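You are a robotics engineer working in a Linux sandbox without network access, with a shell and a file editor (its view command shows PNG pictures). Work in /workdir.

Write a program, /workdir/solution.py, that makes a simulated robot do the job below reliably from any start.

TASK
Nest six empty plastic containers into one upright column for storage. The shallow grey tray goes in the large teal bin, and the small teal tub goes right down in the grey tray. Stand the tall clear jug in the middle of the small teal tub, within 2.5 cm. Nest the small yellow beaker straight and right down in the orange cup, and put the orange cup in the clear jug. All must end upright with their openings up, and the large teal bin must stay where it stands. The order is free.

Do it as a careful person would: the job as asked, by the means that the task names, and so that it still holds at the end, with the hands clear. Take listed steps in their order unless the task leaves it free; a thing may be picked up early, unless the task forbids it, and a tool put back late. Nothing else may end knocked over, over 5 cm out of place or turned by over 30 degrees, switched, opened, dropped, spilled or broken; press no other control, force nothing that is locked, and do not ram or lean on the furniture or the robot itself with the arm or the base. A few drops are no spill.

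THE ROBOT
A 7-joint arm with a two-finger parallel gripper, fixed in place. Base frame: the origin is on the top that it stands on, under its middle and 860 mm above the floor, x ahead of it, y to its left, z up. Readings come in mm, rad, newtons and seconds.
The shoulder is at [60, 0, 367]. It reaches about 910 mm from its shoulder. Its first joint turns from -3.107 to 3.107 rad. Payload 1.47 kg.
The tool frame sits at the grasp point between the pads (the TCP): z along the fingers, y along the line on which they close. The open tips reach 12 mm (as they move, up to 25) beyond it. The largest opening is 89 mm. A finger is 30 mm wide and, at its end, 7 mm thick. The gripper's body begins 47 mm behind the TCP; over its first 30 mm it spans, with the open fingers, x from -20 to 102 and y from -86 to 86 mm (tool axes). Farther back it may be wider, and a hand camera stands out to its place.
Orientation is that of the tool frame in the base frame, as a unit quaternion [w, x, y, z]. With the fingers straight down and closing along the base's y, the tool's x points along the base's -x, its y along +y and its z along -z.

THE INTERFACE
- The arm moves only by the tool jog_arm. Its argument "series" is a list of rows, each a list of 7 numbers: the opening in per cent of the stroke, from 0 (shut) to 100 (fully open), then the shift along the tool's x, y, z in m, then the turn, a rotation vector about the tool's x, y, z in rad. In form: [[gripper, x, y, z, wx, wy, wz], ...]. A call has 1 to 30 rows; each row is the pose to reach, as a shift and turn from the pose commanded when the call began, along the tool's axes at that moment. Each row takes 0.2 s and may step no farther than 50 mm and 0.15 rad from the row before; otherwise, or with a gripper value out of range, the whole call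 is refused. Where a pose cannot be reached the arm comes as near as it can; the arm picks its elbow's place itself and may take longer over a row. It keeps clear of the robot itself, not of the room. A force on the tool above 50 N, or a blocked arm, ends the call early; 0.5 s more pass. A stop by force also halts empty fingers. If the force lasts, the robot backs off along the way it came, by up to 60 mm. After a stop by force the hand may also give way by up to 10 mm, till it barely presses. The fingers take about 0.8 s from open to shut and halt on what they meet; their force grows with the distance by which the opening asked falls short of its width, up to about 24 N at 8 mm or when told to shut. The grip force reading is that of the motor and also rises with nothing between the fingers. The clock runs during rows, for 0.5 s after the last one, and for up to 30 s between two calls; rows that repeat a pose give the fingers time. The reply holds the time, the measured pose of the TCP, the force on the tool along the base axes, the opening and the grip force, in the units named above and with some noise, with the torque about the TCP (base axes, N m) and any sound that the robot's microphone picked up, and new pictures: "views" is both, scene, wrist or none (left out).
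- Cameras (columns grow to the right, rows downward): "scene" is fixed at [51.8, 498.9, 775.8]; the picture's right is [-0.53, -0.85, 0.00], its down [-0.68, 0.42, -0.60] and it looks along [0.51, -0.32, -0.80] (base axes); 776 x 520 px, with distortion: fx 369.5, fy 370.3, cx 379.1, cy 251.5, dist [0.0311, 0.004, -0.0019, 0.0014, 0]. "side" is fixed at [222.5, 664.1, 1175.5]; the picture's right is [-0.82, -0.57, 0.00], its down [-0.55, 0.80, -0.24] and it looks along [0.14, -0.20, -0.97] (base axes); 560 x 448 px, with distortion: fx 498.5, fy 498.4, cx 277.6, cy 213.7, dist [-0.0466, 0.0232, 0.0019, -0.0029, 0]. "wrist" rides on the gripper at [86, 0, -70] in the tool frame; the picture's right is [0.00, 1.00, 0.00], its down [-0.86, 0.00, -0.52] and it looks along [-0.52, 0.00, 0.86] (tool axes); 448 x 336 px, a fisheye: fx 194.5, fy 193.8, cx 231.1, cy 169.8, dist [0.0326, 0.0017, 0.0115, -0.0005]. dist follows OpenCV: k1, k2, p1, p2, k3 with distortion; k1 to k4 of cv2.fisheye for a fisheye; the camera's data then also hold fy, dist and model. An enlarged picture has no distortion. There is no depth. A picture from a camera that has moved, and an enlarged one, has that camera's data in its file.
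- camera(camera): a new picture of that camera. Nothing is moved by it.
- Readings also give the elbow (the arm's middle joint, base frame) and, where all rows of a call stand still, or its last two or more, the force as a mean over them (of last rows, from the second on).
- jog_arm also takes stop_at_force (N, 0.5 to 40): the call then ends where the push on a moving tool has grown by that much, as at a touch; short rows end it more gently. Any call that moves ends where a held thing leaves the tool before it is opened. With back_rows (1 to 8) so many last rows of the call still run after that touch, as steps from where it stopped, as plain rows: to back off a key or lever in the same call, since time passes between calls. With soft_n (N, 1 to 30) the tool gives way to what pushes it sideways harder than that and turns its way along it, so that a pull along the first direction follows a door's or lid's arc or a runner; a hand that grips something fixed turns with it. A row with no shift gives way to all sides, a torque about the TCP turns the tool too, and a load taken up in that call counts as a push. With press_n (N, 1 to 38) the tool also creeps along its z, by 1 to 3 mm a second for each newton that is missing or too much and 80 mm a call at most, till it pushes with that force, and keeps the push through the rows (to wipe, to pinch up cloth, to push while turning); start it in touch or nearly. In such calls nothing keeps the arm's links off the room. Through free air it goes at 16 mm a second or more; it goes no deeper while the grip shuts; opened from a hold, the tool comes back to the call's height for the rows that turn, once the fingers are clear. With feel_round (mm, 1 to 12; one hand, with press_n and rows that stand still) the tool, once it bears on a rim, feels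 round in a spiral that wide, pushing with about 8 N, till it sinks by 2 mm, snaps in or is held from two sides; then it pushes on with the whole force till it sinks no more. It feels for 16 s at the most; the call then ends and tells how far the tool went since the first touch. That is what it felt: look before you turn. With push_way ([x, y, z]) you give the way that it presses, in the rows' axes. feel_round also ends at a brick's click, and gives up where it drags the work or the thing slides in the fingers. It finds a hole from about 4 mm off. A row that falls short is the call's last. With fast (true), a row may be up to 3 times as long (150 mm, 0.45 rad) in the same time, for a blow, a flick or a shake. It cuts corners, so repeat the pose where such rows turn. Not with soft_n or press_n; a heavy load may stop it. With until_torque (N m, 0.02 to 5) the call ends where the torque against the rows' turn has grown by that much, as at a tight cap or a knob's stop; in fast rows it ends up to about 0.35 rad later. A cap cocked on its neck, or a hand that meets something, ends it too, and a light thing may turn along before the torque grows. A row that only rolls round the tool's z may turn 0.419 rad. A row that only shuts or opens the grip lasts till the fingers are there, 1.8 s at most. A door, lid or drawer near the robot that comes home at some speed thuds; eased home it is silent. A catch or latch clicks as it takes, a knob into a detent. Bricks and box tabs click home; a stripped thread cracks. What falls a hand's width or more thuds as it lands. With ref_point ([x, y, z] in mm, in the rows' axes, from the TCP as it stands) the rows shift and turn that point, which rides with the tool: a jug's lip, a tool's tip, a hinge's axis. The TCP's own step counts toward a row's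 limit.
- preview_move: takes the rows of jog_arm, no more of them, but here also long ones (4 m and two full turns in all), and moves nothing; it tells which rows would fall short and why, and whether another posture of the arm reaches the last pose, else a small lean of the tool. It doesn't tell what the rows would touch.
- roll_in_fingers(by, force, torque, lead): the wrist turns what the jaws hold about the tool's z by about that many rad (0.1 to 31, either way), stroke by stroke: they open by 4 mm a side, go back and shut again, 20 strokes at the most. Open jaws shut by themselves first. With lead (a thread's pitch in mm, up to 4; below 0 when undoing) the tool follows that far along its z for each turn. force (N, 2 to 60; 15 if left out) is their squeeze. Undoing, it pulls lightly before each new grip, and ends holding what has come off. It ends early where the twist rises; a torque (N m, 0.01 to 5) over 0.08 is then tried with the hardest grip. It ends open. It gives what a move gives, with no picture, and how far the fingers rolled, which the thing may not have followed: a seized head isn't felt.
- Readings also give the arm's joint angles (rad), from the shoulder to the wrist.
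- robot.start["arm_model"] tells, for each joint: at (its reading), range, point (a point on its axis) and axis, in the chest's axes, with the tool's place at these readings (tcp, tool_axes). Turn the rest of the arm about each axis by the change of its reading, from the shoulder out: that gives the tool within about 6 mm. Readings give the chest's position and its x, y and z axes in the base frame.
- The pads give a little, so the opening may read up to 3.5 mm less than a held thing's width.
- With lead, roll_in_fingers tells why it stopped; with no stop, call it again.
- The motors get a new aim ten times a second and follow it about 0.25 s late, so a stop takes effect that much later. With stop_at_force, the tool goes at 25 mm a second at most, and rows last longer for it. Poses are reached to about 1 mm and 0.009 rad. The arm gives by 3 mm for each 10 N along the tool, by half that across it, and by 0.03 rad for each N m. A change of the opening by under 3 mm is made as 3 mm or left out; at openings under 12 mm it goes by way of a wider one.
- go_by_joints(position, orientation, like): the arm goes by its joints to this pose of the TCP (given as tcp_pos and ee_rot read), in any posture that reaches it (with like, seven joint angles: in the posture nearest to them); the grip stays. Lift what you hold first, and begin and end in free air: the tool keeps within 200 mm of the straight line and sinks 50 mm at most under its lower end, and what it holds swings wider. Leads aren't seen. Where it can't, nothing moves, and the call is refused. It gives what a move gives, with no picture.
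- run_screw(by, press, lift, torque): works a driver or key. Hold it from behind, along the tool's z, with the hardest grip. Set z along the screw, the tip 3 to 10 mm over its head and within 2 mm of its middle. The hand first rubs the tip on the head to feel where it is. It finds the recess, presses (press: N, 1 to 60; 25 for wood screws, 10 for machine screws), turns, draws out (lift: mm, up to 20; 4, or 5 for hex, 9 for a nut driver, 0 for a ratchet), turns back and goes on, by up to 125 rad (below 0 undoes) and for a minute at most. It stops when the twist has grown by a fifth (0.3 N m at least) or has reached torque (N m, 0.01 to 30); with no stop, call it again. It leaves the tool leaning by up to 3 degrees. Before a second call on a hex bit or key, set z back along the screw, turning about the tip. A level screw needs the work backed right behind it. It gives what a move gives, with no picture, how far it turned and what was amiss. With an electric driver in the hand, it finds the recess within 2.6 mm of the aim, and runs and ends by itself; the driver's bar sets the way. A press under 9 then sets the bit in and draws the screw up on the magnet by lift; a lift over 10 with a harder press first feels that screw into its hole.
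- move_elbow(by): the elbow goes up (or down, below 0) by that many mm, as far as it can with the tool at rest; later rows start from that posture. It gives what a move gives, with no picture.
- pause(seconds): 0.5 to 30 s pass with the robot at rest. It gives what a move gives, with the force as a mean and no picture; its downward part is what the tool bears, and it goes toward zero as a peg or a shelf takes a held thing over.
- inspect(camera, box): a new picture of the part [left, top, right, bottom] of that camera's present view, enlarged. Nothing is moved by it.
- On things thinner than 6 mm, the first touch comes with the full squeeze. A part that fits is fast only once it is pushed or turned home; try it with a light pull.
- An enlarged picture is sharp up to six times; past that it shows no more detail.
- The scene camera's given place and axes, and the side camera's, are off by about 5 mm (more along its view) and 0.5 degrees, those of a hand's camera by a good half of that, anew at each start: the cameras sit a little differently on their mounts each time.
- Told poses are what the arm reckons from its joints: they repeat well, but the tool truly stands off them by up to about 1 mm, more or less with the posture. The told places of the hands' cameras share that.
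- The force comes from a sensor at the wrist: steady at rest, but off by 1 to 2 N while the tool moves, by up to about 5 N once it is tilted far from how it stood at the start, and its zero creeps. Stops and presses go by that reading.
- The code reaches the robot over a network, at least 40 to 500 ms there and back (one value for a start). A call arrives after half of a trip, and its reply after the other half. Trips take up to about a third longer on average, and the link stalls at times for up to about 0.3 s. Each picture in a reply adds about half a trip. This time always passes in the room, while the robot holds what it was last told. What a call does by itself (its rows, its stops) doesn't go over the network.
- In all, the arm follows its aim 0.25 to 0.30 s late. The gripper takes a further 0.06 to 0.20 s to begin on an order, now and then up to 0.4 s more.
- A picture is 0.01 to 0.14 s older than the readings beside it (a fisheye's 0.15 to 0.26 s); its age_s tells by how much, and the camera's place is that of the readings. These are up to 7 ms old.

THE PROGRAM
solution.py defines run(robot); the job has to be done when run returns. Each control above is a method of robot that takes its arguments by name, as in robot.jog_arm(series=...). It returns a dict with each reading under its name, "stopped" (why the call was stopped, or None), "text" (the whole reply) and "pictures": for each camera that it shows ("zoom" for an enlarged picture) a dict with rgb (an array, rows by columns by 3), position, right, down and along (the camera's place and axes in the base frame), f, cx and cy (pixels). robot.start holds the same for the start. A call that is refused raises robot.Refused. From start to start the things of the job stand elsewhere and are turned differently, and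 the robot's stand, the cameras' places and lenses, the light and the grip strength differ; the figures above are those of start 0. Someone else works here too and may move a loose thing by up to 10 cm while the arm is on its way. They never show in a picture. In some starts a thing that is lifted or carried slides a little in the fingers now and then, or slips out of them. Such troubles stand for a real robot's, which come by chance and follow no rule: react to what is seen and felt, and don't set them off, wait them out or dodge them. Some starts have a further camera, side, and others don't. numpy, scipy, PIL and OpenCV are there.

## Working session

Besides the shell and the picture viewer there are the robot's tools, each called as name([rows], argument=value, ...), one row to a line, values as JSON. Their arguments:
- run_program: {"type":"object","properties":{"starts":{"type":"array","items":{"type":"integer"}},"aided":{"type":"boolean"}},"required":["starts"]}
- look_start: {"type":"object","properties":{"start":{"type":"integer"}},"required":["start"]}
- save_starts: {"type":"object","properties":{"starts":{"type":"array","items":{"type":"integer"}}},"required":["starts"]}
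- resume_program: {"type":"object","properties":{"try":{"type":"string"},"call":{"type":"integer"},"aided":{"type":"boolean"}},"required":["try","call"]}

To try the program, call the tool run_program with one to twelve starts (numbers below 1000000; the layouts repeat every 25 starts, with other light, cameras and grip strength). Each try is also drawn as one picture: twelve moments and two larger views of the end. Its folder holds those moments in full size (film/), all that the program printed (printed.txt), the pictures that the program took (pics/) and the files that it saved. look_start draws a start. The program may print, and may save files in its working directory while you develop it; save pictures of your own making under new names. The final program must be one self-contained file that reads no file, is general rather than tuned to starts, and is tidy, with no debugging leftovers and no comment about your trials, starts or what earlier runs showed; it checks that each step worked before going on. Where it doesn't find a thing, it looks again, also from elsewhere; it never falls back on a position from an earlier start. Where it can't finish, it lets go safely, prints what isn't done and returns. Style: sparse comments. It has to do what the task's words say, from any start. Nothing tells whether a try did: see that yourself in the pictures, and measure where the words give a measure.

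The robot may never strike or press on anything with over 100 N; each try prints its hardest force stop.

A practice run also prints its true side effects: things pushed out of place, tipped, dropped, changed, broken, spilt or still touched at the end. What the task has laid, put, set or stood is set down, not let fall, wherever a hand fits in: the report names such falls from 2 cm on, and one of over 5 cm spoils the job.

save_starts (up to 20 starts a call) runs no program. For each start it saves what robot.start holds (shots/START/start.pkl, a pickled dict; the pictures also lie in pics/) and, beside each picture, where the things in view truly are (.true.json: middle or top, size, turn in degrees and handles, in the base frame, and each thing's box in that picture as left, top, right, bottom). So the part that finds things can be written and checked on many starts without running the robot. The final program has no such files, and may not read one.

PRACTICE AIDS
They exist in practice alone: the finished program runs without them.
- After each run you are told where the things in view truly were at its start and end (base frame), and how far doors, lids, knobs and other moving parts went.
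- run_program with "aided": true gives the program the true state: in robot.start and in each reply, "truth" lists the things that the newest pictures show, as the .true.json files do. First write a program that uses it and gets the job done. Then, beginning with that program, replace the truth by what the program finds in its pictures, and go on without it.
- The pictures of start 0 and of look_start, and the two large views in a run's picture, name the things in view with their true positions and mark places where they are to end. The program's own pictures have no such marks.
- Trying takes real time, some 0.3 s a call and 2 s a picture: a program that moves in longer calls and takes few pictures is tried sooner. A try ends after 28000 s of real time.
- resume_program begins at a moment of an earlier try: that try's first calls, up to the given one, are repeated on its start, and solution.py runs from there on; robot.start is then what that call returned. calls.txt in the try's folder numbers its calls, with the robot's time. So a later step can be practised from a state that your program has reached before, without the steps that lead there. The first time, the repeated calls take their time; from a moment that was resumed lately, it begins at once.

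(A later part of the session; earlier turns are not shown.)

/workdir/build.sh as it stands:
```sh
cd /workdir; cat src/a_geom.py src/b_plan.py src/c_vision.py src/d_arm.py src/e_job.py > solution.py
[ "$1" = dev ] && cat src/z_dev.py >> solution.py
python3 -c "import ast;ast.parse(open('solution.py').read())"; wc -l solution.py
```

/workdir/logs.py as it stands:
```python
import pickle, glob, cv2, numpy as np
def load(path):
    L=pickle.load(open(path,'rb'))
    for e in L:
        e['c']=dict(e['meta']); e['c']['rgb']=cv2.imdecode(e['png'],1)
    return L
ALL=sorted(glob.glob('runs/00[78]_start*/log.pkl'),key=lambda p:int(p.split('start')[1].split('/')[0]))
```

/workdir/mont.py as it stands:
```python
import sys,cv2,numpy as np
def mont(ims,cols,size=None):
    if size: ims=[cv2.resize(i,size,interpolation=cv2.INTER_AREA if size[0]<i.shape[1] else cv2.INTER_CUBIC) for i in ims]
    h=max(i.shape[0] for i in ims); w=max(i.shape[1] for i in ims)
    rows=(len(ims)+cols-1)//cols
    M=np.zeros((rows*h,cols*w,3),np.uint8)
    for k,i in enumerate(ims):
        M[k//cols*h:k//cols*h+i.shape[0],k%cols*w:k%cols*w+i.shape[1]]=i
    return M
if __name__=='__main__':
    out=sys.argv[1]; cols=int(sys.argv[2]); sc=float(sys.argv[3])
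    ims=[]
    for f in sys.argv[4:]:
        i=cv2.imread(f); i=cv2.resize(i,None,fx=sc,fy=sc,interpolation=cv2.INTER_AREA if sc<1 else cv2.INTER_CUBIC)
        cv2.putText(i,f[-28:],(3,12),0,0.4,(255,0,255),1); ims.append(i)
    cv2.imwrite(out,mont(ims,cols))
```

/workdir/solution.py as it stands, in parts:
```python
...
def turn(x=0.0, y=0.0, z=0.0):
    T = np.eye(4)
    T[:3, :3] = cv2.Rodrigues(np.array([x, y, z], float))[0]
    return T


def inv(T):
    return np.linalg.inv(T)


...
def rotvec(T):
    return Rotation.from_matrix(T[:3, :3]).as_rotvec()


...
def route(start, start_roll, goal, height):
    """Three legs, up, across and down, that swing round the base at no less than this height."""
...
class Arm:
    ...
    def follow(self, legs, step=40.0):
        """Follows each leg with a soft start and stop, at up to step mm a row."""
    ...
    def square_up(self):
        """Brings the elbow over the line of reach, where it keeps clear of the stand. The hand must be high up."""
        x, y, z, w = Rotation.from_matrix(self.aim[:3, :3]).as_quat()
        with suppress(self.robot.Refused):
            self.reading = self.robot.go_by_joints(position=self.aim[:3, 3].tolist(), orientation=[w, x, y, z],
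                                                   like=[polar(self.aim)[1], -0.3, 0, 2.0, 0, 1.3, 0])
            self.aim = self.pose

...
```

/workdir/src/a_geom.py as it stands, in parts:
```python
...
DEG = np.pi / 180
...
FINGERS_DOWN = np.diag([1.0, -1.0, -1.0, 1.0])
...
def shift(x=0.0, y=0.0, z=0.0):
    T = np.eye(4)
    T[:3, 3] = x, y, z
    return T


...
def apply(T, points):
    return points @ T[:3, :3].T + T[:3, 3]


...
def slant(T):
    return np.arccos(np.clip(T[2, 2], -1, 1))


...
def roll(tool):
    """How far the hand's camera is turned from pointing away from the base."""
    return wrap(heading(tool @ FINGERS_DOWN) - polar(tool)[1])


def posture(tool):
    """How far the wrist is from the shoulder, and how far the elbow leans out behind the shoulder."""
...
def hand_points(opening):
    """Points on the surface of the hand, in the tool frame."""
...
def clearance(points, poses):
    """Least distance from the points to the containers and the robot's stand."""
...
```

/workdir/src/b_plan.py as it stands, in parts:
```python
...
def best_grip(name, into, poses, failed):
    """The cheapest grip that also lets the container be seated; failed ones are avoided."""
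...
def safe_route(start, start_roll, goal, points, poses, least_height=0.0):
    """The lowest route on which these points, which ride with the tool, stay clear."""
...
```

View /workdir/v/a.png

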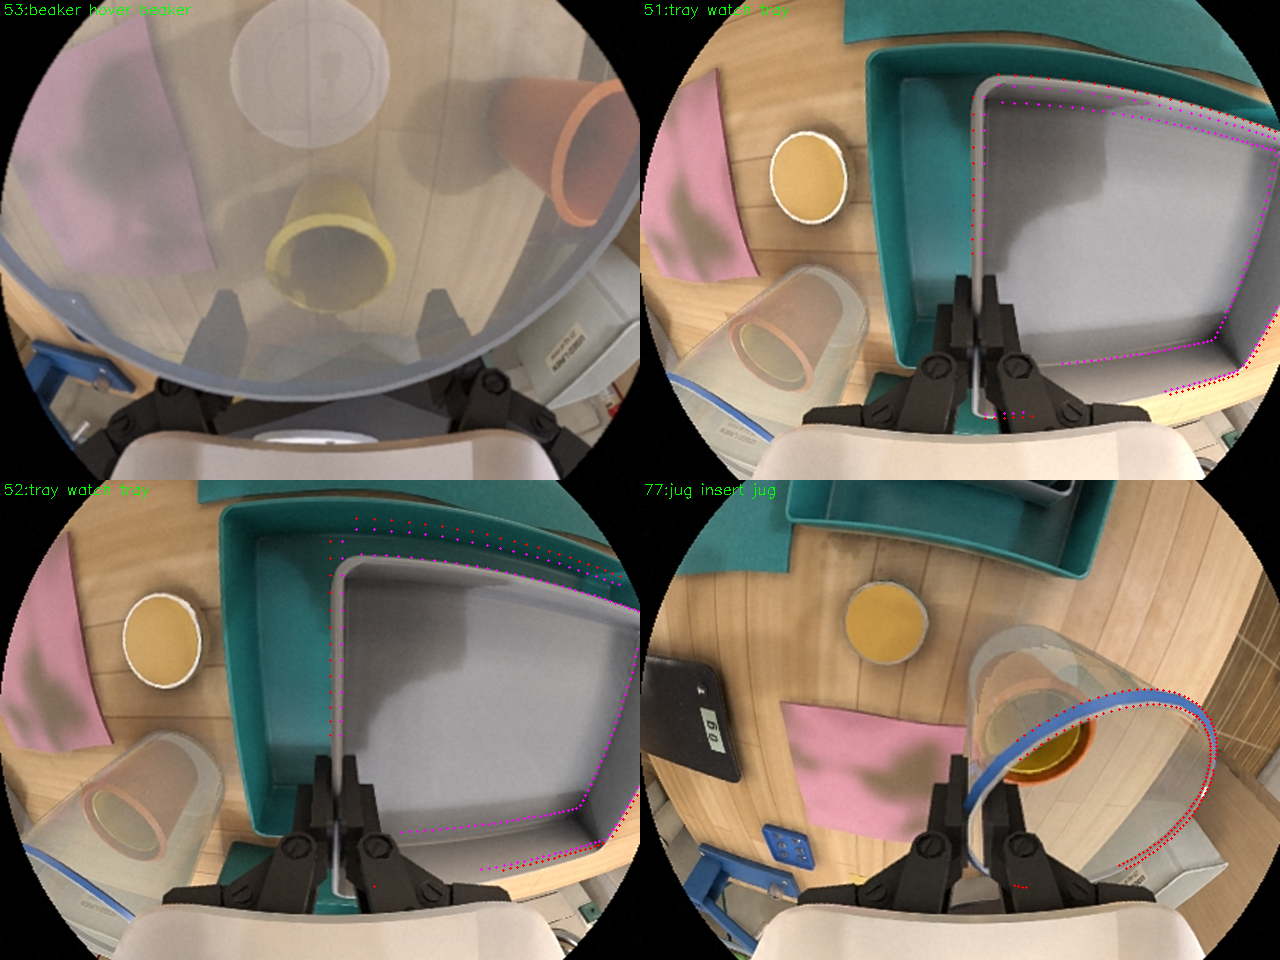

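```bash
cd /workdir && sed -n 15,28p runs/019_start57/say.txt | cut -c1-150; cat > t_57.py <<'EOF'
from dev import *
L=pickle.load(open('runs/019_start57/log.pkl','rb'))
for i in (13,14,15):
    e=L[i]; print(e['tag'],e['time'],e['tool'][:3,3].round(),posture(e['tool']),slant(e['tool']@FINGERS_DOWN)/DEG)
e=L[14]; P=dict(L[15]['poses'])
g=best_grip('beaker','cup',P,[]); print(g.tool.round(2),g.cost,posture(g.tool),posture(shift(z=32)@g.tool),roll(g.tool)/DEG)
pts=np.vstack([hand_points(78),hand_points(89)])
legs=safe_route(e['tool'],roll(e['tool']),shift(z=32)@g.tool,pts,P,190)
for leg in legs:
    for T in leg: print(T[:3,3].round(),np.round(posture(T)),round(slant(T@FINGERS_DOWN)/DEG),round(clearance(apply(T,pts),P)))
    print()
EOF
python3 t_57.py
```

```text
  39 nest beaker cup
  43   fit #13 look cup s0.98 n174 [-0.5 -0.8  0.   0.  -0.  -0. ] [ 155.5 -303.4   40. ] y0 t0.0  TRUE [156.0, -303.0, 40.0] y111 t0
  45   fit #14 look beaker s0.81 n168 [ 0.3  0.7 -0.3  0.  -0.  -0. ] [ 112.4 -178.7   34.7] y-0 t0.0  TRUE [113.0, -180.0, 35.0] y175 t0
  45 hover beaker
  47   RAISED in hover Trouble('the hand does not get to the beaker')
  47   RAISED in nest Trouble('the hand does not get to the beaker')
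  47 recover
  47 review
  48 square_up
  48   -> [-1.  -0.7 -0.3  2.9 -0.2  1.2  0.2]
  52   fit #15 look bin s0.96 n396 [-1.1 -0.6 -0.  -0.  -0.   0. ] [ 635.8 -354.2   30. ] y135 t0.0  TRUE [636.0, -354.0, 30.0] y135 t0
  55   fit #16 look tub s0.96 n390 [ 0.9 -1.   0.6 -0.   0.   0.1] [ 420.8 -483.9   30.6] y25 t0.0  TRUE [421.0, -484.0, 30.0] y25 t0
  58   fit #17 look tray s0.98 n396 [-1.4 -0.5  0.   0.  -0.  -0. ] [ 586.5 -654.8   20. ] y137 t0.0  TRUE [587.0, -655.0, 20.0] y-43 t0
  62   fit #18 look jug s0.98 n276 [ 0.3  0.2  0.5 -0.   0.   0. ] [ 270.  -214.    75.5] y0 t0.0  TRUE [271.0, -214.0, 75.0] y173 t0
look cup 43.1 [ 138. -249.  218.] (np.float64(207.99618000497483), np.float64(120.38695194598306)) 0.36248712724211396
look beaker 45.1 [ 106. -160.  225.] (np.float64(213.0392064929419), np.float64(140.8538444482046)) 19.68253513643158
look bin 52.2 [ 558. -308.  445.] (np.float64(561.2733515913413), np.float64(-119.7257560488356)) 9.804658757235481
[[ 2.6000e-01 -9.7000e-01 -4.0000e-02  1.1311e+02]
 [-9.6000e-01 -2.6000e-01  1.3000e-01 -1.8151e+02]
 [-1.4000e-01 -0.0000e+00 -9.9000e-01  8.0300e+01]
 [ 0.0000e+00  0.0000e+00  0.0000e+00  1.0000e+00]] 2.0714685354262374 (np.float64(151.54413512617987), np.float64(-24.60633616263196)) (np.float64(148.22913590861526), np.float64(42.8524278239215)) -1.3092848884853177
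[ 109. -167.  214.] [198. 147.] 16 60
[ 111. -174.  202.] [183. 152.] 12 60
[ 113. -182.  190.] [168. 155.] 8 60

[ 113. -182.  171.] [159. 135.] 8 55
[ 113. -182.  151.] [153. 110.] 8 45
[ 113. -182.  132.] [150.  79.] 8 31
[ 113. -182.  112.] [148.  43.] 8 25
```

```bash
cd /workdir && sh build.sh && cat >> solution.py <<'EOF'

def run(robot):
    arm=Arm(robot); arm.opening=78
    print(np.round(robot.start['joint angles'],2), robot.start['elbow'])
    G=np.array([[.26,-.97,-.04,113.1],[-.96,-.26,.13,-181.5],[-.14,0,-.99,112.3],[0,0,0,1]]); G[:3,:3]=Rotation.from_matrix(G[:3,:3]).as_matrix()
    legs=route(arm.aim,arm.roll,G,190)
    for k in range(2):
        try: arm.follow(legs,42)
        except Trouble as e: print('T',e)
        print(arm.reading['text'][:900]); 
        if k==0:
            arm.opening=89
            legs=route(arm.aim,arm.roll,shift(60)@turn(z=-1.28)@shift(380,0,450)@FINGERS_DOWN,400)
            print([T[:3,3].round() for l in legs for T in l])
EOF
```

```text
1300 solution.py
```

resume_program(try="runs/019_start57", call=29)

```text
start 57: the program ran to its end; ended at 48 s after 2 calls; force stops 0; side effects: none; picture: runs/020_start57/film.png
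truly, at the start (base frame, mm): lotion tray middle [587.0, -655.0, 20.0], turned -43.0 degrees; room caddy middle [636.0, -354.0, 30.0], turned 135.0 degrees; capsule tub middle [421.0, -484.0, 30.0], turned 25.0 degrees; litre jug middle [271.0, -214.0, 75.0], turned 173.0 degrees; small beaker middle [113.0, -180.0, 35.0], turned 175.0 degrees; measuring cup middle [156.0, -303.0, 40.0], turned 111.0 degrees; face cloth middle [365.0, -43.0, 3.0], its own corners [[508.0, -31.0, 3.0], [358.0, 98.0, 3.0], [228.0, -53.0, 3.0], [378.0, -181.0, 3.0]], 100% lying open; open wax tin middle [502.0, -177.0, 7.0], turned 135.0 degrees; table scale tare button middle [579.0, 35.0, 19.0], slid to -0.0 (shut 0.0, open 2.0); snap stud middle [341.0, 159.0, 7.0], turned -42.0 degrees
truly, at the end (base frame, mm): lotion tray middle [587.0, -655.0, 20.0], turned -43.0 degrees; room caddy middle [636.0, -354.0, 30.0], turned 135.0 degrees; capsule tub middle [421.0, -484.0, 30.0], turned 25.0 degrees; litre jug middle [271.0, -214.0, 75.0], turned 173.0 degrees; small beaker middle [113.0, -180.0, 35.0], turned 175.0 degrees; measuring cup middle [156.0, -303.0, 40.0], turned 111.0 degrees; face cloth middle [365.0, -43.0, 3.0], its own corners [[508.0, -31.0, 3.0], [358.0, 98.0, 3.0], [228.0, -53.0, 3.0], [378.0, -181.0, 3.0]], 100% lying open; duster middle [96.0, 170.0, 1.0], its own corners [[223.0, 155.0, 1.0], [114.0, 294.0, 1.0], [-27.0, 185.0, 1.0], [83.0, 46.0, 1.0]], 100% lying open; open wax tin middle [502.0, -177.0, 7.0], turned 135.0 degrees
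truly, parts that move: table scale tare button slides from 0 (shut) to 2 (open) mm: -0 at the start, -0 to -0 on the way, -0 at the end
[-0.98 -0.7  -0.32  2.89 -0.18  1.28  0.18] [-38.0, 116.1, 623.1]
T the arm fell short
time: 46.7
tcp_pos: [108.6, -165.4, 217.0]
ee_rot: [-0.09, 0.79, -0.595, -0.12]
wrist_force: [-0.6, 0.6, -0.2]
torque: [-0.1, -0.08, -0.02]
gripper_width: 77.9
grasp_force: 0.0
joint angles: [-0.983, -0.712, -0.326, 2.918, -0.197, 1.22, 0.188]
elbow: [-39.1, 118.0, 620.9]
out of reach, approached as far as the arm can: row 2 (row 2: the arm would meet the robot's body; short by 11.0 mm and 0.052 rad)
joints allow a turn about the tool's z of: [0.0, -0.349]
chest position: [0.1, 0.0, 367.0]
chest axes: [[1.0, 0.0, 0.0], [0.0, 1.0, 0.0], [0.0, 0.0, 1.0]]
[array([ 109., -165.,  235.]), array([ 109., -165.,  254.]), array([ 109., -167.,  272.]), array([ 110., -169.,  290.]), array([ 111., -173.,  308.]), array([ 111., -175.,  327.]), array([ 111., -175.,  345.]), array([ 111., -175.,  363.]), array([ 111., -175.,  382.]), array([ 111., -173.,  400.]), array([ 114., -183.,  405.]), array([ 119., -202.,  409.]), array([ 125., -220.,  414.]), array([ 130., -238.,  418.]), array([ 136., -256.,  423.]), array([ 141., -274.,  427.]), array([ 147., -292.,  432.]), array([ 152., -310.,  436.]), array([ 158., -328.,  441.]), array([ 163., -346.,  445.]), array([ 169., -364.,  450.])]
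T the arm fell short
time: 48.0
tcp_pos: [108.6, -165.5, 218.0]
ee_rot: [-0.09, 0.79, -0.595, -0.12]
wrist_force: [-0.4, 0.6, 0.2]
torque: [-0.1, -0.06, -0.01]
gripper_width: 88.8
grasp_force: 0.1
joint angles: [-0.983, -0.714, -0.326, 2.916, -0.197, 1.223, 0.188]
elbow: [-40.1, 119.0, 620.9]
out of reach, approached as far as the arm can: row 1 (row 1: the arm would meet the robot's body; short by 9.0 mm and 0.0 rad)
joints allow a turn about the tool's z of: [0.0, -0.349]
chest position: [0.1, 0.0, 367.0]
chest axes: [[1.0, 0.0, 0.0], [0.0, 1.0, 0.0], [0.0, 0.0, 1.0]]
```

```bash
cd /workdir && sh build.sh && cat >> solution.py <<'EOF'

def run(robot):
    arm=Arm(robot); arm.opening=0
    az=0.78
    def P(r,z,tilt,rolled=0): return shift(60)@turn(z=az)@shift(r,0,z)@turn(y=-tilt*DEG)@turn(z=rolled*DEG)@FINGERS_DOWN@shift(z=-23.5)
    arm.follow(route(arm.aim,arm.roll,P(700,300,40),300),42); arm.square_up()
    for rolled in (0,90):
      for tilt in (35,45,55,65):
        out=[]
        for r in range(820,890,6):
            G=P(r,30,tilt,rolled); back=inv(arm.aim)
            rows=[[0,*((back@T)[:3,3]/1000),*rotvec(back@T)] for T in (P(760,150,tilt,rolled),P(780,30,tilt,rolled),G)]
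            o=robot.preview_move(series=np.array(rows).tolist())
            s=o.get('would fall short')
            if s and 'row' in str(s): out.append((r,round(posture(G)[0]),str(s)[:110]))
            if len(out)==2: break
        print(rolled,tilt,out)
EOF
grep -n "inspect\|camera" runs/019_start67/calls.txt | sed -n 3,5p
```

```text
1300 solution.py
6:6 12.6 s camera
7:7 13.2 s camera
9:9 17.9 s inspect
```

resume_program(try="runs/019_start67", call=3)

```text
start 67: the program ran to its end; ended at 48 s after 76 calls; force stops 0; side effects: none; picture: runs/021_start67/film.png
truly, at the start (base frame, mm): lotion tray middle [641.0, 624.0, 20.0], turned 55.0 degrees; room caddy middle [389.0, 672.0, 30.0], turned -135.0 degrees; capsule tub middle [478.0, 460.0, 30.0], turned -44.0 degrees; litre jug middle [290.0, 375.0, 75.0], turned -135.0 degrees; small beaker middle [248.0, 169.0, 35.0], turned 151.0 degrees; measuring cup middle [367.0, 264.0, 40.0], turned -52.0 degrees
truly, at the end (base frame, mm): lotion tray middle [641.0, 624.0, 20.0], turned 55.0 degrees; room caddy middle [389.0, 672.0, 30.0], turned -135.0 degrees; capsule tub middle [478.0, 460.0, 30.0], turned -44.0 degrees; litre jug middle [290.0, 375.0, 75.0], turned -135.0 degrees; small beaker middle [248.0, 169.0, 35.0], turned 151.0 degrees; measuring cup middle [367.0, 264.0, 40.0], turned -52.0 degrees
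0 35 [(850, 652, 'row 3 (row 3: the arm is stretched; short by 5.0 mm and 0.0 rad; no clear posture reaches the last pose from h'), (856, 658, 'row 3 (row 3: the arm is stretched; short by 10.0 mm and 0.0 rad; no clear posture reaches the last pose from ')]
0 45 [(868, 654, 'row 3 (row 3: the arm is stretched; short by 7.0 mm and 0.0 rad; no clear posture reaches the last pose from h'), (874, 660, 'row 3 (row 3: the arm is stretched; short by 15.0 mm and 0.0 rad; no clear posture reaches the last pose from ')]
0 55 [(874, 656, 'row 3 (row 3: the arm is stretched; short by 10.0 mm and 0.0 rad; no clear posture reaches the last pose from '), (880, 662, 'row 3 (row 3: the arm is stretched; short by 17.0 mm and 0.0 rad; no clear posture reaches the last pose from ')]
0 65 [(862, 653, 'row 3 (row 3: the arm is stretched; short by 8.0 mm and 0.0 rad; no clear posture reaches the last pose from h'), (868, 659, 'row 3 (row 3: the arm is stretched; short by 14.0 mm and 0.0 rad; no clear posture reaches the last pose from ')]
90 35 [(850, 652, 'row 3 (row 3: the arm is stretched; short by 6.0 mm and 0.0 rad; no clear posture reaches the last pose from h'), (856, 658, 'row 3 (row 3: the arm is stretched; short by 12.0 mm and 0.0 rad; no clear posture reaches the last pose from ')]
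90 45 [(868, 654, 'row 3 (row 3: the arm is stretched; short by 9.0 mm and 0.0 rad; no clear posture reaches the last pose from h'), (874, 660, 'row 3 (row 3: the arm is stretched; short by 15.0 mm and 0.0 rad; no clear posture reaches the last pose from ')]
90 55 [(874, 656, 'row 3 (row 3: the arm is stretched; short by 12.0 mm and 0.0 rad; no clear posture reaches the last pose from '), (880, 662, 'row 3 (row 3: the arm is stretched; short by 18.0 mm and 0.0 rad; no clear posture reaches the last pose from ')]
90 65 [(862, 653, 'row 3 (row 3: the arm is stretched; short by 9.0 mm and 0.0 rad; no clear posture reaches the last pose from h'), (868, 659, 'row 3 (row 3: the arm is stretched; short by 17.0 mm and 0.0 rad; no clear posture reaches the last pose from ')]
```

```bash
cd /workdir && ls && wc -l src/*.py && cat build.sh && cat src/a_geom.py
```

```text
build.sh
build_aided.sh
colstat.py
dev.py
ex1.py
ex2.py
ex3.py
ex4.py
lib0.py
logs.py
mont.py
mounts.pkl
old
pics
plantest.py
runs
shots
show.sh
solution.py
src
start0
summ.py
t_57.py
t_all.py
t_coarse.py
t_coarse2.py
t_dbg.py
t_f.py
t_fit.py
t_g.py
t_geom.py
t_hand.py
t_held.py
t_lean.py
t_lie.py
t_lie2.py
t_mount.py
t_moves.py
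t_reach.py
t_res.py
t_slide.py
t_stand.py
t_v.py
t_view.py
t_wb.py
tab.py
v
  266 src/a_geom.py
  273 src/b_plan.py
  255 src/c_vision.py
   85 src/d_arm.py
  421 src/e_job.py
  105 src/x_aided.py
   62 src/z_dev.py
 1467 total
cd /workdir; cat src/a_geom.py src/b_plan.py src/c_vision.py src/d_arm.py src/e_job.py > solution.py
[ "$1" = dev ] && cat src/z_dev.py >> solution.py
python3 -c "import ast;ast.parse(open('solution.py').read())"; wc -l solution.py
"""Nest six containers: beaker in cup, cup in jug, tray in bin, tub in tray, jug in tub.

Lengths are in mm and poses are 4x4 matrices in the base frame. A container's
frame sits at the middle of its underside, with z towards its opening.
"""
from collections import namedtuple
from contextlib import suppress
from functools import lru_cache
from itertools import combinations_with_replacement, product

import cv2
import numpy as np
from scipy.linalg import eigvalsh
from scipy.ndimage import correlate1d, maximum_filter1d
from scipy.spatial.transform import Rotation

DEG = np.pi / 180
WALL = 3.0
FLOOR = 4.0
TAPER = 3 * DEG
STROKE = 89.0
SHOULDER = np.array([60.0, 0.0, 367.0])
UPPER_ARM, FOREARM = 298.0, 351.0
WRIST_RANGE = (135.0, 632.0)
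ELBOW_ROOM = 165.0
MAX_ROLL = 140 * DEG
MAX_SLANT = 57 * DEG
PLATE = (np.array([-137.0, -130.0, 0.0]), np.array([142.0, 217.0, 100.0]))
FINGERS_DOWN = np.diag([1.0, -1.0, -1.0, 1.0])


class Trouble(Exception):
    """A step did not go as planned and has to be tried afresh."""


class NoWay(Trouble):
    """No clear pose or route was found."""


class Short(Trouble):
    """The arm did not get to where it was sent."""


class Lost(Exception):
    """The job cannot go on."""


# ---------------------------------------------------------------- poses

def shift(x=0.0, y=0.0, z=0.0):
    T = np.eye(4)
    T[:3, 3] = x, y, z
    return T


def turn(x=0.0, y=0.0, z=0.0):
    T = np.eye(4)
    T[:3, :3] = cv2.Rodrigues(np.array([x, y, z], float))[0]
    return T


def inv(T):
    return np.linalg.inv(T)


def apply(T, points):
    return points @ T[:3, :3].T + T[:3, 3]


def rotvec(T):
    return Rotation.from_matrix(T[:3, :3]).as_rotvec()


def wrap(angle):
    return (angle + np.pi) % (2 * np.pi) - np.pi


def unit(v):
    return v / (np.linalg.norm(v, axis=-1, keepdims=True) + 1e-12)


def apart(A, B):
    """Distance and angle between two poses."""
    return np.linalg.norm(A[:3, 3] - B[:3, 3]), np.linalg.norm(rotvec(inv(A) @ B))


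def slant(T):
    return np.arccos(np.clip(T[2, 2], -1, 1))


def heading(T):
    """The turn about the vertical that is left when the slant is taken out."""
    return np.arctan2(T[1, 0] - T[0, 1], T[0, 0] + T[1, 1])


def upright(T):
    return shift(*T[:3, 3]) @ turn(z=heading(T))


def lying(T):
    return slant(T) > 60 * DEG


def blend(A, B, t):
    T = A @ turn(*(t * rotvec(inv(A) @ B)))
    T[:3, 3] = (1 - t) * A[:3, 3] + t * B[:3, 3]
    return T


def polar(T):
    x, y = T[:2, 3] - SHOULDER[:2]
    return np.hypot(x, y), np.arctan2(y, x)


def roll(tool):
    """How far the hand's camera is turned from pointing away from the base."""
    return wrap(heading(tool @ FINGERS_DOWN) - polar(tool)[1])


def posture(tool):
    """How far the wrist is from the shoulder, and how far the elbow leans out behind the shoulder."""
    axis = tool[:3, 2]
    wrist = tool[:3, 3] - 247 * axis - SHOULDER
    wrist -= 76 * unit(wrist - (wrist @ axis) * axis)
    d = np.linalg.norm(wrist)
    bend = np.arccos(np.clip((UPPER_ARM ** 2 + d ** 2 - FOREARM ** 2) / (2 * UPPER_ARM * d), -1, 1))
    return d, -UPPER_ARM * np.cos(np.arcsin(wrist[2] / d) + bend)


# ---------------------------------------------------------------- shapes

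class Shape:
    """An open container: a rounded box, or a tapered round one if it has no width."""

    def __init__(self, colour, length, width, height):
        self.colour, self.height = colour, height
        self.round = width is None
        self.half = np.array([length, width or length]) / 2
        self.corner = length / 2 if self.round else 7.0
        self.taper = np.tan(TAPER) if self.round else 0.0
        self.wall = WALL + 0.05 * self.corner if self.round else WALL
        self.span = self.corner if self.round else np.linalg.norm(self.half)
        self.surface = np.vstack([self.ring(z, self.taper * (z - height), 12)[0]
                                  for z in np.linspace(0, height, 2 + height // 30)])

    def ring(self, z, grow=0.0, spacing=4.0):
        """Points round the outline at height z, and their outward normals."""
        if self.round:
            a = np.linspace(0, 2 * np.pi, int(2 * np.pi * self.corner / spacing), endpoint=False)
            normals = np.stack([np.cos(a), np.sin(a), 0 * a], 1)
            return normals * (self.corner + grow) + [0, 0, z], normals
        points, normals = [], []
        for k in range(4):
            out, along = turn(z=k * np.pi / 2)[:3, :2].T
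            reach = self.half[1 - k % 2] - self.corner + min(grow, 0)
            for s in np.linspace(-reach, reach, int(2 * reach / spacing) + 1):
                points.append(out * (self.half[k % 2] + grow) + along * s + [0, 0, z])
                normals.append(out)
        return np.array(points), np.array(normals)

    def middle(self, T):
        return apply(T, np.array([0, 0, self.height / 2]))

    def on_side(self, x, y, yaw):
        """The pose of a round container that lies here on the bench, with its opening towards yaw."""
        level = self.corner - self.taper * self.height / 2 - 1
        return shift(x, y, level) @ turn(z=yaw) @ turn(y=np.pi / 2 - TAPER) @ shift(z=-self.height / 2)

    def outside(self, points):
        """Level distance of points from the outer wall; negative within it."""
        q = np.abs(points[..., :2]) - (self.half - self.corner)
        d = np.linalg.norm(np.maximum(q, 0), axis=-1) + np.minimum(q.max(-1), 0) - self.corner
        return d + self.taper * (self.height - np.clip(points[..., 2], 0, self.height))

    def distance(self, points):
        d, z = self.outside(points), points[..., 2]

        def slab(side, top):
            up = np.abs(z - top / 2) - top / 2
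            return np.hypot(np.maximum(side, 0), np.maximum(up, 0)) + np.minimum(np.maximum(side, up), 0)

        return np.minimum(slab(np.abs(d + self.wall / 2) - self.wall / 2, self.height), slab(d, FLOOR))


SHAPES = {
    "bin": Shape("teal", 300, 200, 60),
    "tray": Shape("grey", 190, 150, 40),
    "tub": Shape("teal", 170, 130, 60),
    "jug": Shape("blue", 110, None, 150),
    "cup": Shape("orange", 70, None, 80),
    "beaker": Shape("yellow", 60, None, 70),
}
STEPS = [("beaker", "cup"), ("cup", "jug"), ("tray", "bin"), ("tub", "tray"), ("jug", "tub")]
SMALL = ("cup", "beaker")


def holds(outer, inner, poses):
    """Whether one container stands within another, directly or not."""
    if outer == inner or outer not in poses or inner not in poses:
        return False
    local = (inv(poses[outer]) @ poses[inner])[:3, 3]
    return SHAPES[inner].span < SHAPES[outer].span and SHAPES[outer].outside(local) < -15 and -8 < local[2] < 40


def around(name, poses):
    """The poses of all but this container and its contents."""
    return {n: T for n, T in poses.items() if n != name and not holds(name, n, poses)}


# ---------------------------------------------------------------- the hand


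def linkage(opening):
    """Angle of a knuckle, and y and z of the joint that carries its finger."""
    angle = np.arcsin((opening / 2 - 9) / 55)
    return angle, 35 + 55 * np.sin(angle), 55 * np.cos(angle) - 90.9


def tip(opening):
    return linkage(opening)[2] + 60.5


@lru_cache(maxsize=None)
def hand_points(opening):
    """Points on the surface of the hand, in the tool frame."""
    def line(a, b, spacing):
        return np.linspace(a, b, int(np.linalg.norm(np.subtract(a, b)) / spacing) + 2)

    angle, y, z = linkage(opening)
    bend = [(35 + 55.5 * np.sin(angle + a), 55.5 * np.cos(angle + a) - 90.9) for a in (0.42, 0.52)]
    profiles = [((-15, 0, 15), [(y - 26, z + 20), (y - 26, z + 60.5), (y - 19.7, z + 60.5), (y - 19.7, z + 20)]),
                ((-8, 8), [(y - 13.5, z + 50), (y - 13.5, z + 20), (y - 10, z + 18.5), (y + 4, z + 4),
                           *bend, (45, -90)])]
    half = [(x, *p) for xs, corners in profiles for x in xs
            for a, b in zip(corners, corners[1:]) for p in line(a, b, 5)]
    for depth, dx, dy in ((-47, 17, 42), (-55, 20, 49), (-80, 25, 50), (-110, 31, 48), (-150, 38, 38),
                          (-200, 42, 42), (-250, 45, 45)):
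        corners = [(-dx, 0), (-dx, dy - 6), (6 - dx, dy), (dx - 6, dy), (dx, dy - 6), (dx, 0)]
        half += [(*p, depth) for a, b in zip(corners, corners[1:]) for p in line(a, b, 15)]
    brackets = [((-52, -80), (-52, -125)), ((-30, -80), (-52, -80)), ((70, -78), (100, -60)),
                ((100, -60), (116, -88)), ((70, -78), (85, -104)), ((85, -95), (35, -130))]
    half += [(p[0], w, p[1]) for a, b in brackets for p in line(a, b, 10) for w in (5, 16)]
    half = np.array(half)
    return np.vstack([half, half * [1, -1, 1]])


def clearance(points, poses):
    """Least distance from the points to the containers and the robot's stand."""
    low, high = PLATE
    beyond = np.maximum(low - points, points - high)
    least = (np.linalg.norm(np.maximum(beyond, 0), axis=1) + np.minimum(beyond.max(1), 0)).min()
    least = min(least, np.hypot(*(points[:, :2] - SHOULDER[:2]).T).min() - 60)
    for name, T in poses.items():
        shape = SHAPES[name]
        local = (points - T[:3, 3]) @ T[:3, :3]
        local = local[(local[:, 2] < shape.height + 60) & (np.abs(local[:, :2]).max(1) < shape.half[0] + 60)]
        if len(local):
            least = min(least, shape.distance(local).min())
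    return min(least, 60.0)


def hand_clearance(tool, opening, poses):
    """Clearance of the hand on its way straight down to this pose."""
    points = apply(tool, hand_points(round(opening)))
    return min(4 * (points[:, 2].min() - 3), clearance(np.vstack([points + [0, 0, h] for h in (0, 12, 30)]), poses))
```

```bash
cd /workdir && cat src/b_plan.py
```

```text
# ---------------------------------------------------------------- planning

# The opening to approach with, the widths of a good grip, the opening to let go with, and the tips' depth.
Jaws = namedtuple("Jaws", "wide least most loose depth")
JAWS = {
    "beaker": Jaws(78, 54, 62, 65, 10),
    "cup": Jaws(27, 5, 17, 18, 13),
    "jug": Jaws(32, 1.5, 9, 16, 32),
    "tub": Jaws(26, 1.5, 5.5, 12, 20),
    "tray": Jaws(28, 1.5, 5.5, 12, 27),
}
TILTS = np.array([0, 4, -4, 8, -8, 14, -14, 21, -21, 28, -28, 35, -35]) * DEG
TURNS = np.arange(0, 360, 15) * DEG


class Grip:
    """A way to take a container: the tool's pose as it shuts, and its pose in the container's frame."""

    def __init__(self, tool, hold, jaws, cost):
        self.tool, self.hold, self.jaws, self.cost = tool, hold, jaws, cost
        self.seat = None


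def fingers(depth, tilt, width, flip=0):
    """The tool with its tips this far below a rim, tilted about the line on which they close."""
    return shift(z=-depth) @ turn(y=tilt) @ turn(z=flip * np.pi) @ FINGERS_DOWN @ shift(z=-tip(width))


def strain(tool):
    """How near a pose is to the arm's limits; infinite beyond them."""
    (d, back), rolled = posture(tool), roll(tool)
    reached = WRIST_RANGE[0] <= d <= WRIST_RANGE[1] and back <= ELBOW_ROOM
    if not reached or abs(rolled) > MAX_ROLL or slant(tool @ FINGERS_DOWN) > MAX_SLANT:
        return np.inf
    return 0.5 * (rolled / (90 * DEG)) ** 2 + (max(0, d - 605, 165 - d) / 13) ** 2 + (max(0, back - 120) / 30) ** 2


def crowding(gap, wanted):
    return np.inf if gap < 0.3 else 12 * (max(0, wanted - gap) / wanted) ** 2


def lying_grips(name, T, tilts=range(35, 140, 10), ends=True):
    """Grips on a round container on its side: across it, at these angles to its axis, and from end to end."""
    shape = SHAPES[name]
    ways = [(shift(z=shape.height - 24) @ turn(y=-tilt * DEG), 2 * shape.corner - 4, 13, (0, 8, -8), 0)
            for tilt in tilts]
    if ends:
        ways.append((shift(z=shape.height / 2) @ turn(y=-np.pi / 2) @ turn(z=np.pi / 2), shape.height, -6,
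                     range(-45, 46, 15), 8))
    down = np.arctan2(-T[2, 1], -T[2, 0])
    for (frame, width, depth, spins, cost), flip in product(ways, (0, 1)):
        hold = frame @ fingers(depth, 0, width, flip)
        jaws = Jaws(min(STROKE, width + 18), width - 9, width + 6, min(STROKE, width + 12), 45)
        for spin in spins:
            tool = T @ turn(z=down + spin * DEG) @ hold
            yield Grip(tool, hold, jaws, cost + abs(spin) / 8 + (slant(tool @ FINGERS_DOWN) / (35 * DEG)) ** 2)


def standing_grips(name, T):
    """Grips across the beaker's rim, and on a wall of the others."""
    shape, jaws = SHAPES[name], JAWS[name]
    depth = jaws.depth
    if name == "beaker":
        for tilt in TILTS:
            hold = shift(z=shape.height) @ fingers(depth, tilt, 58)
            for yaw in TURNS:
                yield Grip(T @ turn(z=yaw) @ hold, hold, jaws, (tilt / (8 * DEG)) ** 2)
    elif shape.round:
        radius = 28.5 if name == "cup" else shape.corner - 3
        for tilt, flip in product(TILTS, (0, 1)):
            hold = shift(0, -radius, shape.height) @ turn(x=TAPER) @ fingers(depth, tilt, 5, flip)
            for yaw in TURNS:
                yield Grip(T @ turn(z=yaw) @ hold, hold, jaws, (tilt / ((5 if name == "cup" else 12) * DEG)) ** 2)
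    else:
        # A leaning hand tips the box up on its near edge as it shuts, which adds reach.
        for k, s, flip, tilt, lean in product(range(4), range(-60, 61, 15), (0, 1), np.arange(-42, 43, 7) * DEG,
                                              np.arange(0, 41, 5) * DEG):
            corner = 15 * np.sin(abs(tilt))
            deep = min(depth - corner * (0.3 if name == "tray" else 0.6),
                       shape.height - corner - (4 + (jaws.wide / 2 + 6) * np.sin(lean)) / np.cos(lean))
            if deep < 13 or abs(s) > shape.half[k % 2] - 28:
                continue
            foot = turn(z=k * np.pi / 2) @ shift(s, shape.half[1 - k % 2] - WALL / 2)
            pinch = shift(z=shape.height) @ fingers(deep, tilt, WALL, flip)
            tipped = shift(y=(deep / 2 - shape.height) * np.sin(lean)) @ turn(x=-lean)
            cost = (s / 25) ** 2 + (tilt / (16 * DEG)) ** 2 + (lean / (12 * DEG)) ** 2 + ((depth - deep) / 5) ** 2
            yield Grip(T @ foot @ tipped @ pinch, foot @ pinch, jaws, cost)


def lowest_in_jug(hold):
    """The lowest pose of the held cup in the jug's frame, leaning so that the hand follows it in."""
    points = np.vstack([SHAPES["cup"].surface, apply(hold, hand_points(JAWS["cup"].loose))])
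    points = points[points[:, 2] < 200]
    jug, options = SHAPES["jug"], []
    for lean, side in product((8, 10, 12), range(-4, 8)):
        T = shift(0, side, 80) @ turn(x=-lean * DEG) @ shift(z=-40)
        placed, drop = apply(T, points), 0
        while (gap := jug.distance(placed - [0, 0, drop + 1]).min()) > 1.2:
            drop += max(1, int(gap - 1.2))
        options.append((drop, -abs(side - 3), shift(z=-drop) @ T))
    return max(options, key=lambda option: option[:2])[2]


def free_spots(name, poses):
    """The roomiest places on the stretch of bench between the containers, each with a cost."""
    shape, others, spots = SHAPES[name], around(name, poses), []
    here = shape.middle(poses[name])[:2]
    for (A, B), share in product(combinations_with_replacement(others.values(), 2), np.arange(0.05, 1, 0.1)):
        T = shift(*(here + share * ((A + B)[:2, 3] / 2 - here)))
        if not any(holds(n, name, {n: P, name: T}) for n, P in others.items()):
            spots.append((share + crowding(clearance(apply(T, shape.surface), others) - 12, 48), *T[:2, 3]))
    apart_spots = {(x // 30, y // 30): (cost, x, y) for cost, x, y in sorted(spots, reverse=True)}
    return sorted(apart_spots.values())[:12]


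def bench_seats(name, poses):
    """Upright poses on the bench and, as a last resort, lying ones from which the container can be stood up."""
    others, options = around(name, poses), []
    for (cost, x, y), yaw in product(free_spots(name, poses), TURNS):
        T = SHAPES[name].on_side(x, y, yaw)
        grips = [(strain(grip.tool), grip) for grip in lying_grips(name, T, [55], ends=False)][::3]
        ease = [effort + crowding(hand_clearance(grip.tool, grip.jaws.wide, others), 25)
                for effort, grip in grips if effort < np.inf]
        options += [(shift(x, y) @ turn(z=yaw), cost), (T, 30 + cost + min(ease, default=np.inf))]
    return options


def seats(name, into, hold, poses):
    """Poses in which the held container may be let go, each with a cost."""
    floor = poses[into] @ shift(z=FLOOR)
    if name == "tray":
        for u, v, flip in product(range(-42, 43, 7), (0, 6, -6, 12, -12), (0, np.pi)):
            T = floor @ shift(u, v) @ turn(z=flip)
            yield T, (u / 40) ** 2 + (v / 9) ** 2 + max(0, polar(T)[0] - 680) / 20
    elif name == "tub":
        for flip in (0, np.pi):
            yield floor @ turn(z=flip), 0.0
    else:
        inner = shift(z=FLOOR)
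        if name == "cup":
            inner = lowest_in_jug(hold)
        elif name == "beaker":
            lowest = apply(hold, hand_points(58))[:, 2].min()
            inner = shift(z=max(FLOOR, SHAPES["cup"].height - lowest))
        for yaw in TURNS:
            yield poses[into] @ turn(z=yaw) @ inner, 0.0


def best_seat(name, into, hold, loose, poses, near=None):
    """The cheapest seat, as (cost, pose of the container); into is a container's name or a list of seats.

    Given the tool's present pose as near, seats close to it are favoured and may lean a little for reach.
    """
    snug = name in SMALL
    others = {n: T for n, T in around(name, poses).items() if not (snug and n == into)}
    options = seats(name, into, hold, poses) if isinstance(into, str) else into
    ranked = []
    for (T, cost), lean in product(options, (0,) if snug or near is None else (0, 2, 4)):
        azimuth = polar(T)[1]
        T = T @ turn(*T[:3, :3].T @ [np.sin(azimuth), -np.cos(azimuth), 0] * lean * DEG)
        cost += lean ** 2 + strain(T @ hold) + strain(shift(z=70) @ T @ hold)
        if near is not None:
            cost += 0.3 * (roll(T @ hold) - roll(near)) ** 2
        ranked.append((cost, T))
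    best = (np.inf, None)
    for cost, T in sorted(ranked, key=lambda entry: entry[0]):
        if cost >= best[0]:
            break
        cost += crowding(hand_clearance(T @ hold, loose, others), 14 if snug else 8)
        if cost < best[0]:
            best = (cost, T)
    return best


def best_grip(name, into, poses, failed):
    """The cheapest grip that also lets the container be seated; failed ones are avoided."""
    others, ranked = around(name, poses), []
    for grip in (lying_grips if lying(poses[name]) else standing_grips)(name, poses[name]):
        grip.cost += strain(grip.tool)
        if grip.cost < np.inf:
            near = [apart(grip.tool, tool) for tool in failed]
            grip.cost += 6 * sum(d < 25 and angle < 0.4 for d, angle in near)
            ranked.append(grip)
    best, best_cost, seated = None, np.inf, {}
    for grip in sorted(ranked, key=lambda g: g.cost):
        if grip.cost >= best_cost:
            break
        cost = grip.cost + crowding(hand_clearance(grip.tool, grip.jaws.wide, others), 14)
        cost += crowding(hand_clearance(grip.tool, grip.jaws.wide, {name: poses[name]}), 5)
        if cost >= best_cost:
            continue
        key = grip.hold.round(3).tobytes()
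        if key not in seated:
            seated[key] = best_seat(name, into, grip.hold, grip.jaws.loose, poses)
        if cost + seated[key][0] < best_cost:
            best, best_cost = grip, cost + seated[key][0]
            best.seat = seated[key][1]
    if best is None:
        raise NoWay(f"there is no way to grip the {name}")
    return best


def route(start, start_roll, goal, height):
    """Three legs, up, across and down, that swing round the base at no less than this height."""
    def parts(T, rolled):
        r, azimuth = polar(T)
        level = T @ FINGERS_DOWN
        swing = rotvec(turn(z=-heading(level)) @ level)
        return np.array([r, azimuth, T[2, 3], rolled, swing[0], swing[1]])

    def build(r, azimuth, z, rolled, sx, sy):
        out = np.array([np.cos(azimuth), np.sin(azimuth), 0])
        T = turn(z=azimuth + rolled) @ turn(sx, sy) @ FINGERS_DOWN
        T[:3, 3] = SHOULDER * [1, 1, 0] + r * out + [0, 0, z]
        for _ in range(100):
            d, back = posture(T)
            if WRIST_RANGE[0] - 3 <= d <= WRIST_RANGE[1] + 3 and back <= ELBOW_ROOM + 3:
                break
            T[:3, 3] += out * (-2 if d > WRIST_RANGE[1] else 2)
        return T

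    a, b = parts(start, start_roll), parts(goal, roll(goal))
    over_a, over_b = a.copy(), b.copy()
    over_a[2], over_b[2] = max(a[2], height), max(b[2], height)
    legs = []
    for p, q in ((a, over_a), (over_a, over_b), (over_b, b)):
        size = np.abs((q - p) * [1, max(p[0], q[0]), 1, 150, 250, 250]).max()
        if size > 0.01:
            legs.append([build(*(p + (q - p) * t)) for t in np.linspace(0, 1, int(size / 20) + 2)[1:]])
    return legs


def safe_route(start, start_roll, goal, points, poses, least_height=0.0):
    """The lowest route on which these points, which ride with the tool, stay clear."""
    def gap(T):
        placed = apply(T, points)
        return min(clearance(placed, poses), placed[:, 2].min() - 5)

    at_ends = min(gap(start), gap(goal)) - 2
    lowest = max(least_height, min(start[2, 3], goal[2, 3]))
    for margin, height in product((25, 10, 2), np.arange(lowest, max(480, lowest + 1), 15)):
        legs = route(start, start_roll, goal, height)
        if all(gap(T) >= (min(margin, at_ends) if min(level_gap(T, start), level_gap(T, goal)) < 30 else margin)
               for leg in legs for T in leg):
            return legs
    raise NoWay("there is no clear way")


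def level_gap(A, B):
    return np.linalg.norm((A - B)[:2, 3]) + 100 * apart(A, B)[1]


def viewpoint(name, T, poses, rolled):
    """A tool pose from which the hand's camera sees the container's rim from above, past the fingers."""
    shape = SHAPES[name]
    rim = shape.middle(T) + [0, 0, shape.height / 2]
    out = turn(z=polar(T)[1])
    options = []
    for distance in (max(210, 2.6 * shape.span) + extra for extra in (0, 40, 80, 140)):
        spread = np.arctan(shape.span / distance)
        for tilt, aside in product(np.arange(-30, 46, 5) * DEG, np.arange(4, 37, 4) * DEG):
            tool = out @ turn(y=-tilt) @ turn(z=rolled) @ FINGERS_DOWN
            sight = tool[:3, :3] @ [-np.sin(aside), 0, np.cos(aside)]
            tool[:3, 3] = rim - distance * sight - tool[:3, :3] @ [86, 0, -70]
            cost = (np.arccos(-sight[2]) / (15 * DEG)) ** 2 + distance / 60 + (tilt / (30 * DEG)) ** 2
            cost += (max(0, aside + spread - 38 * DEG) + 3 * max(0, spread - aside - 15 * DEG)) / (4 * DEG)
            options.append((cost + strain(tool), tool))
    for cost, tool in sorted(options, key=lambda option: option[0]):
        if cost < np.inf and tool[2, 3] > 195 and hand_clearance(tool, STROKE, poses) > 30:
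            return tool
    raise NoWay(f"the {name} cannot be viewed")
```

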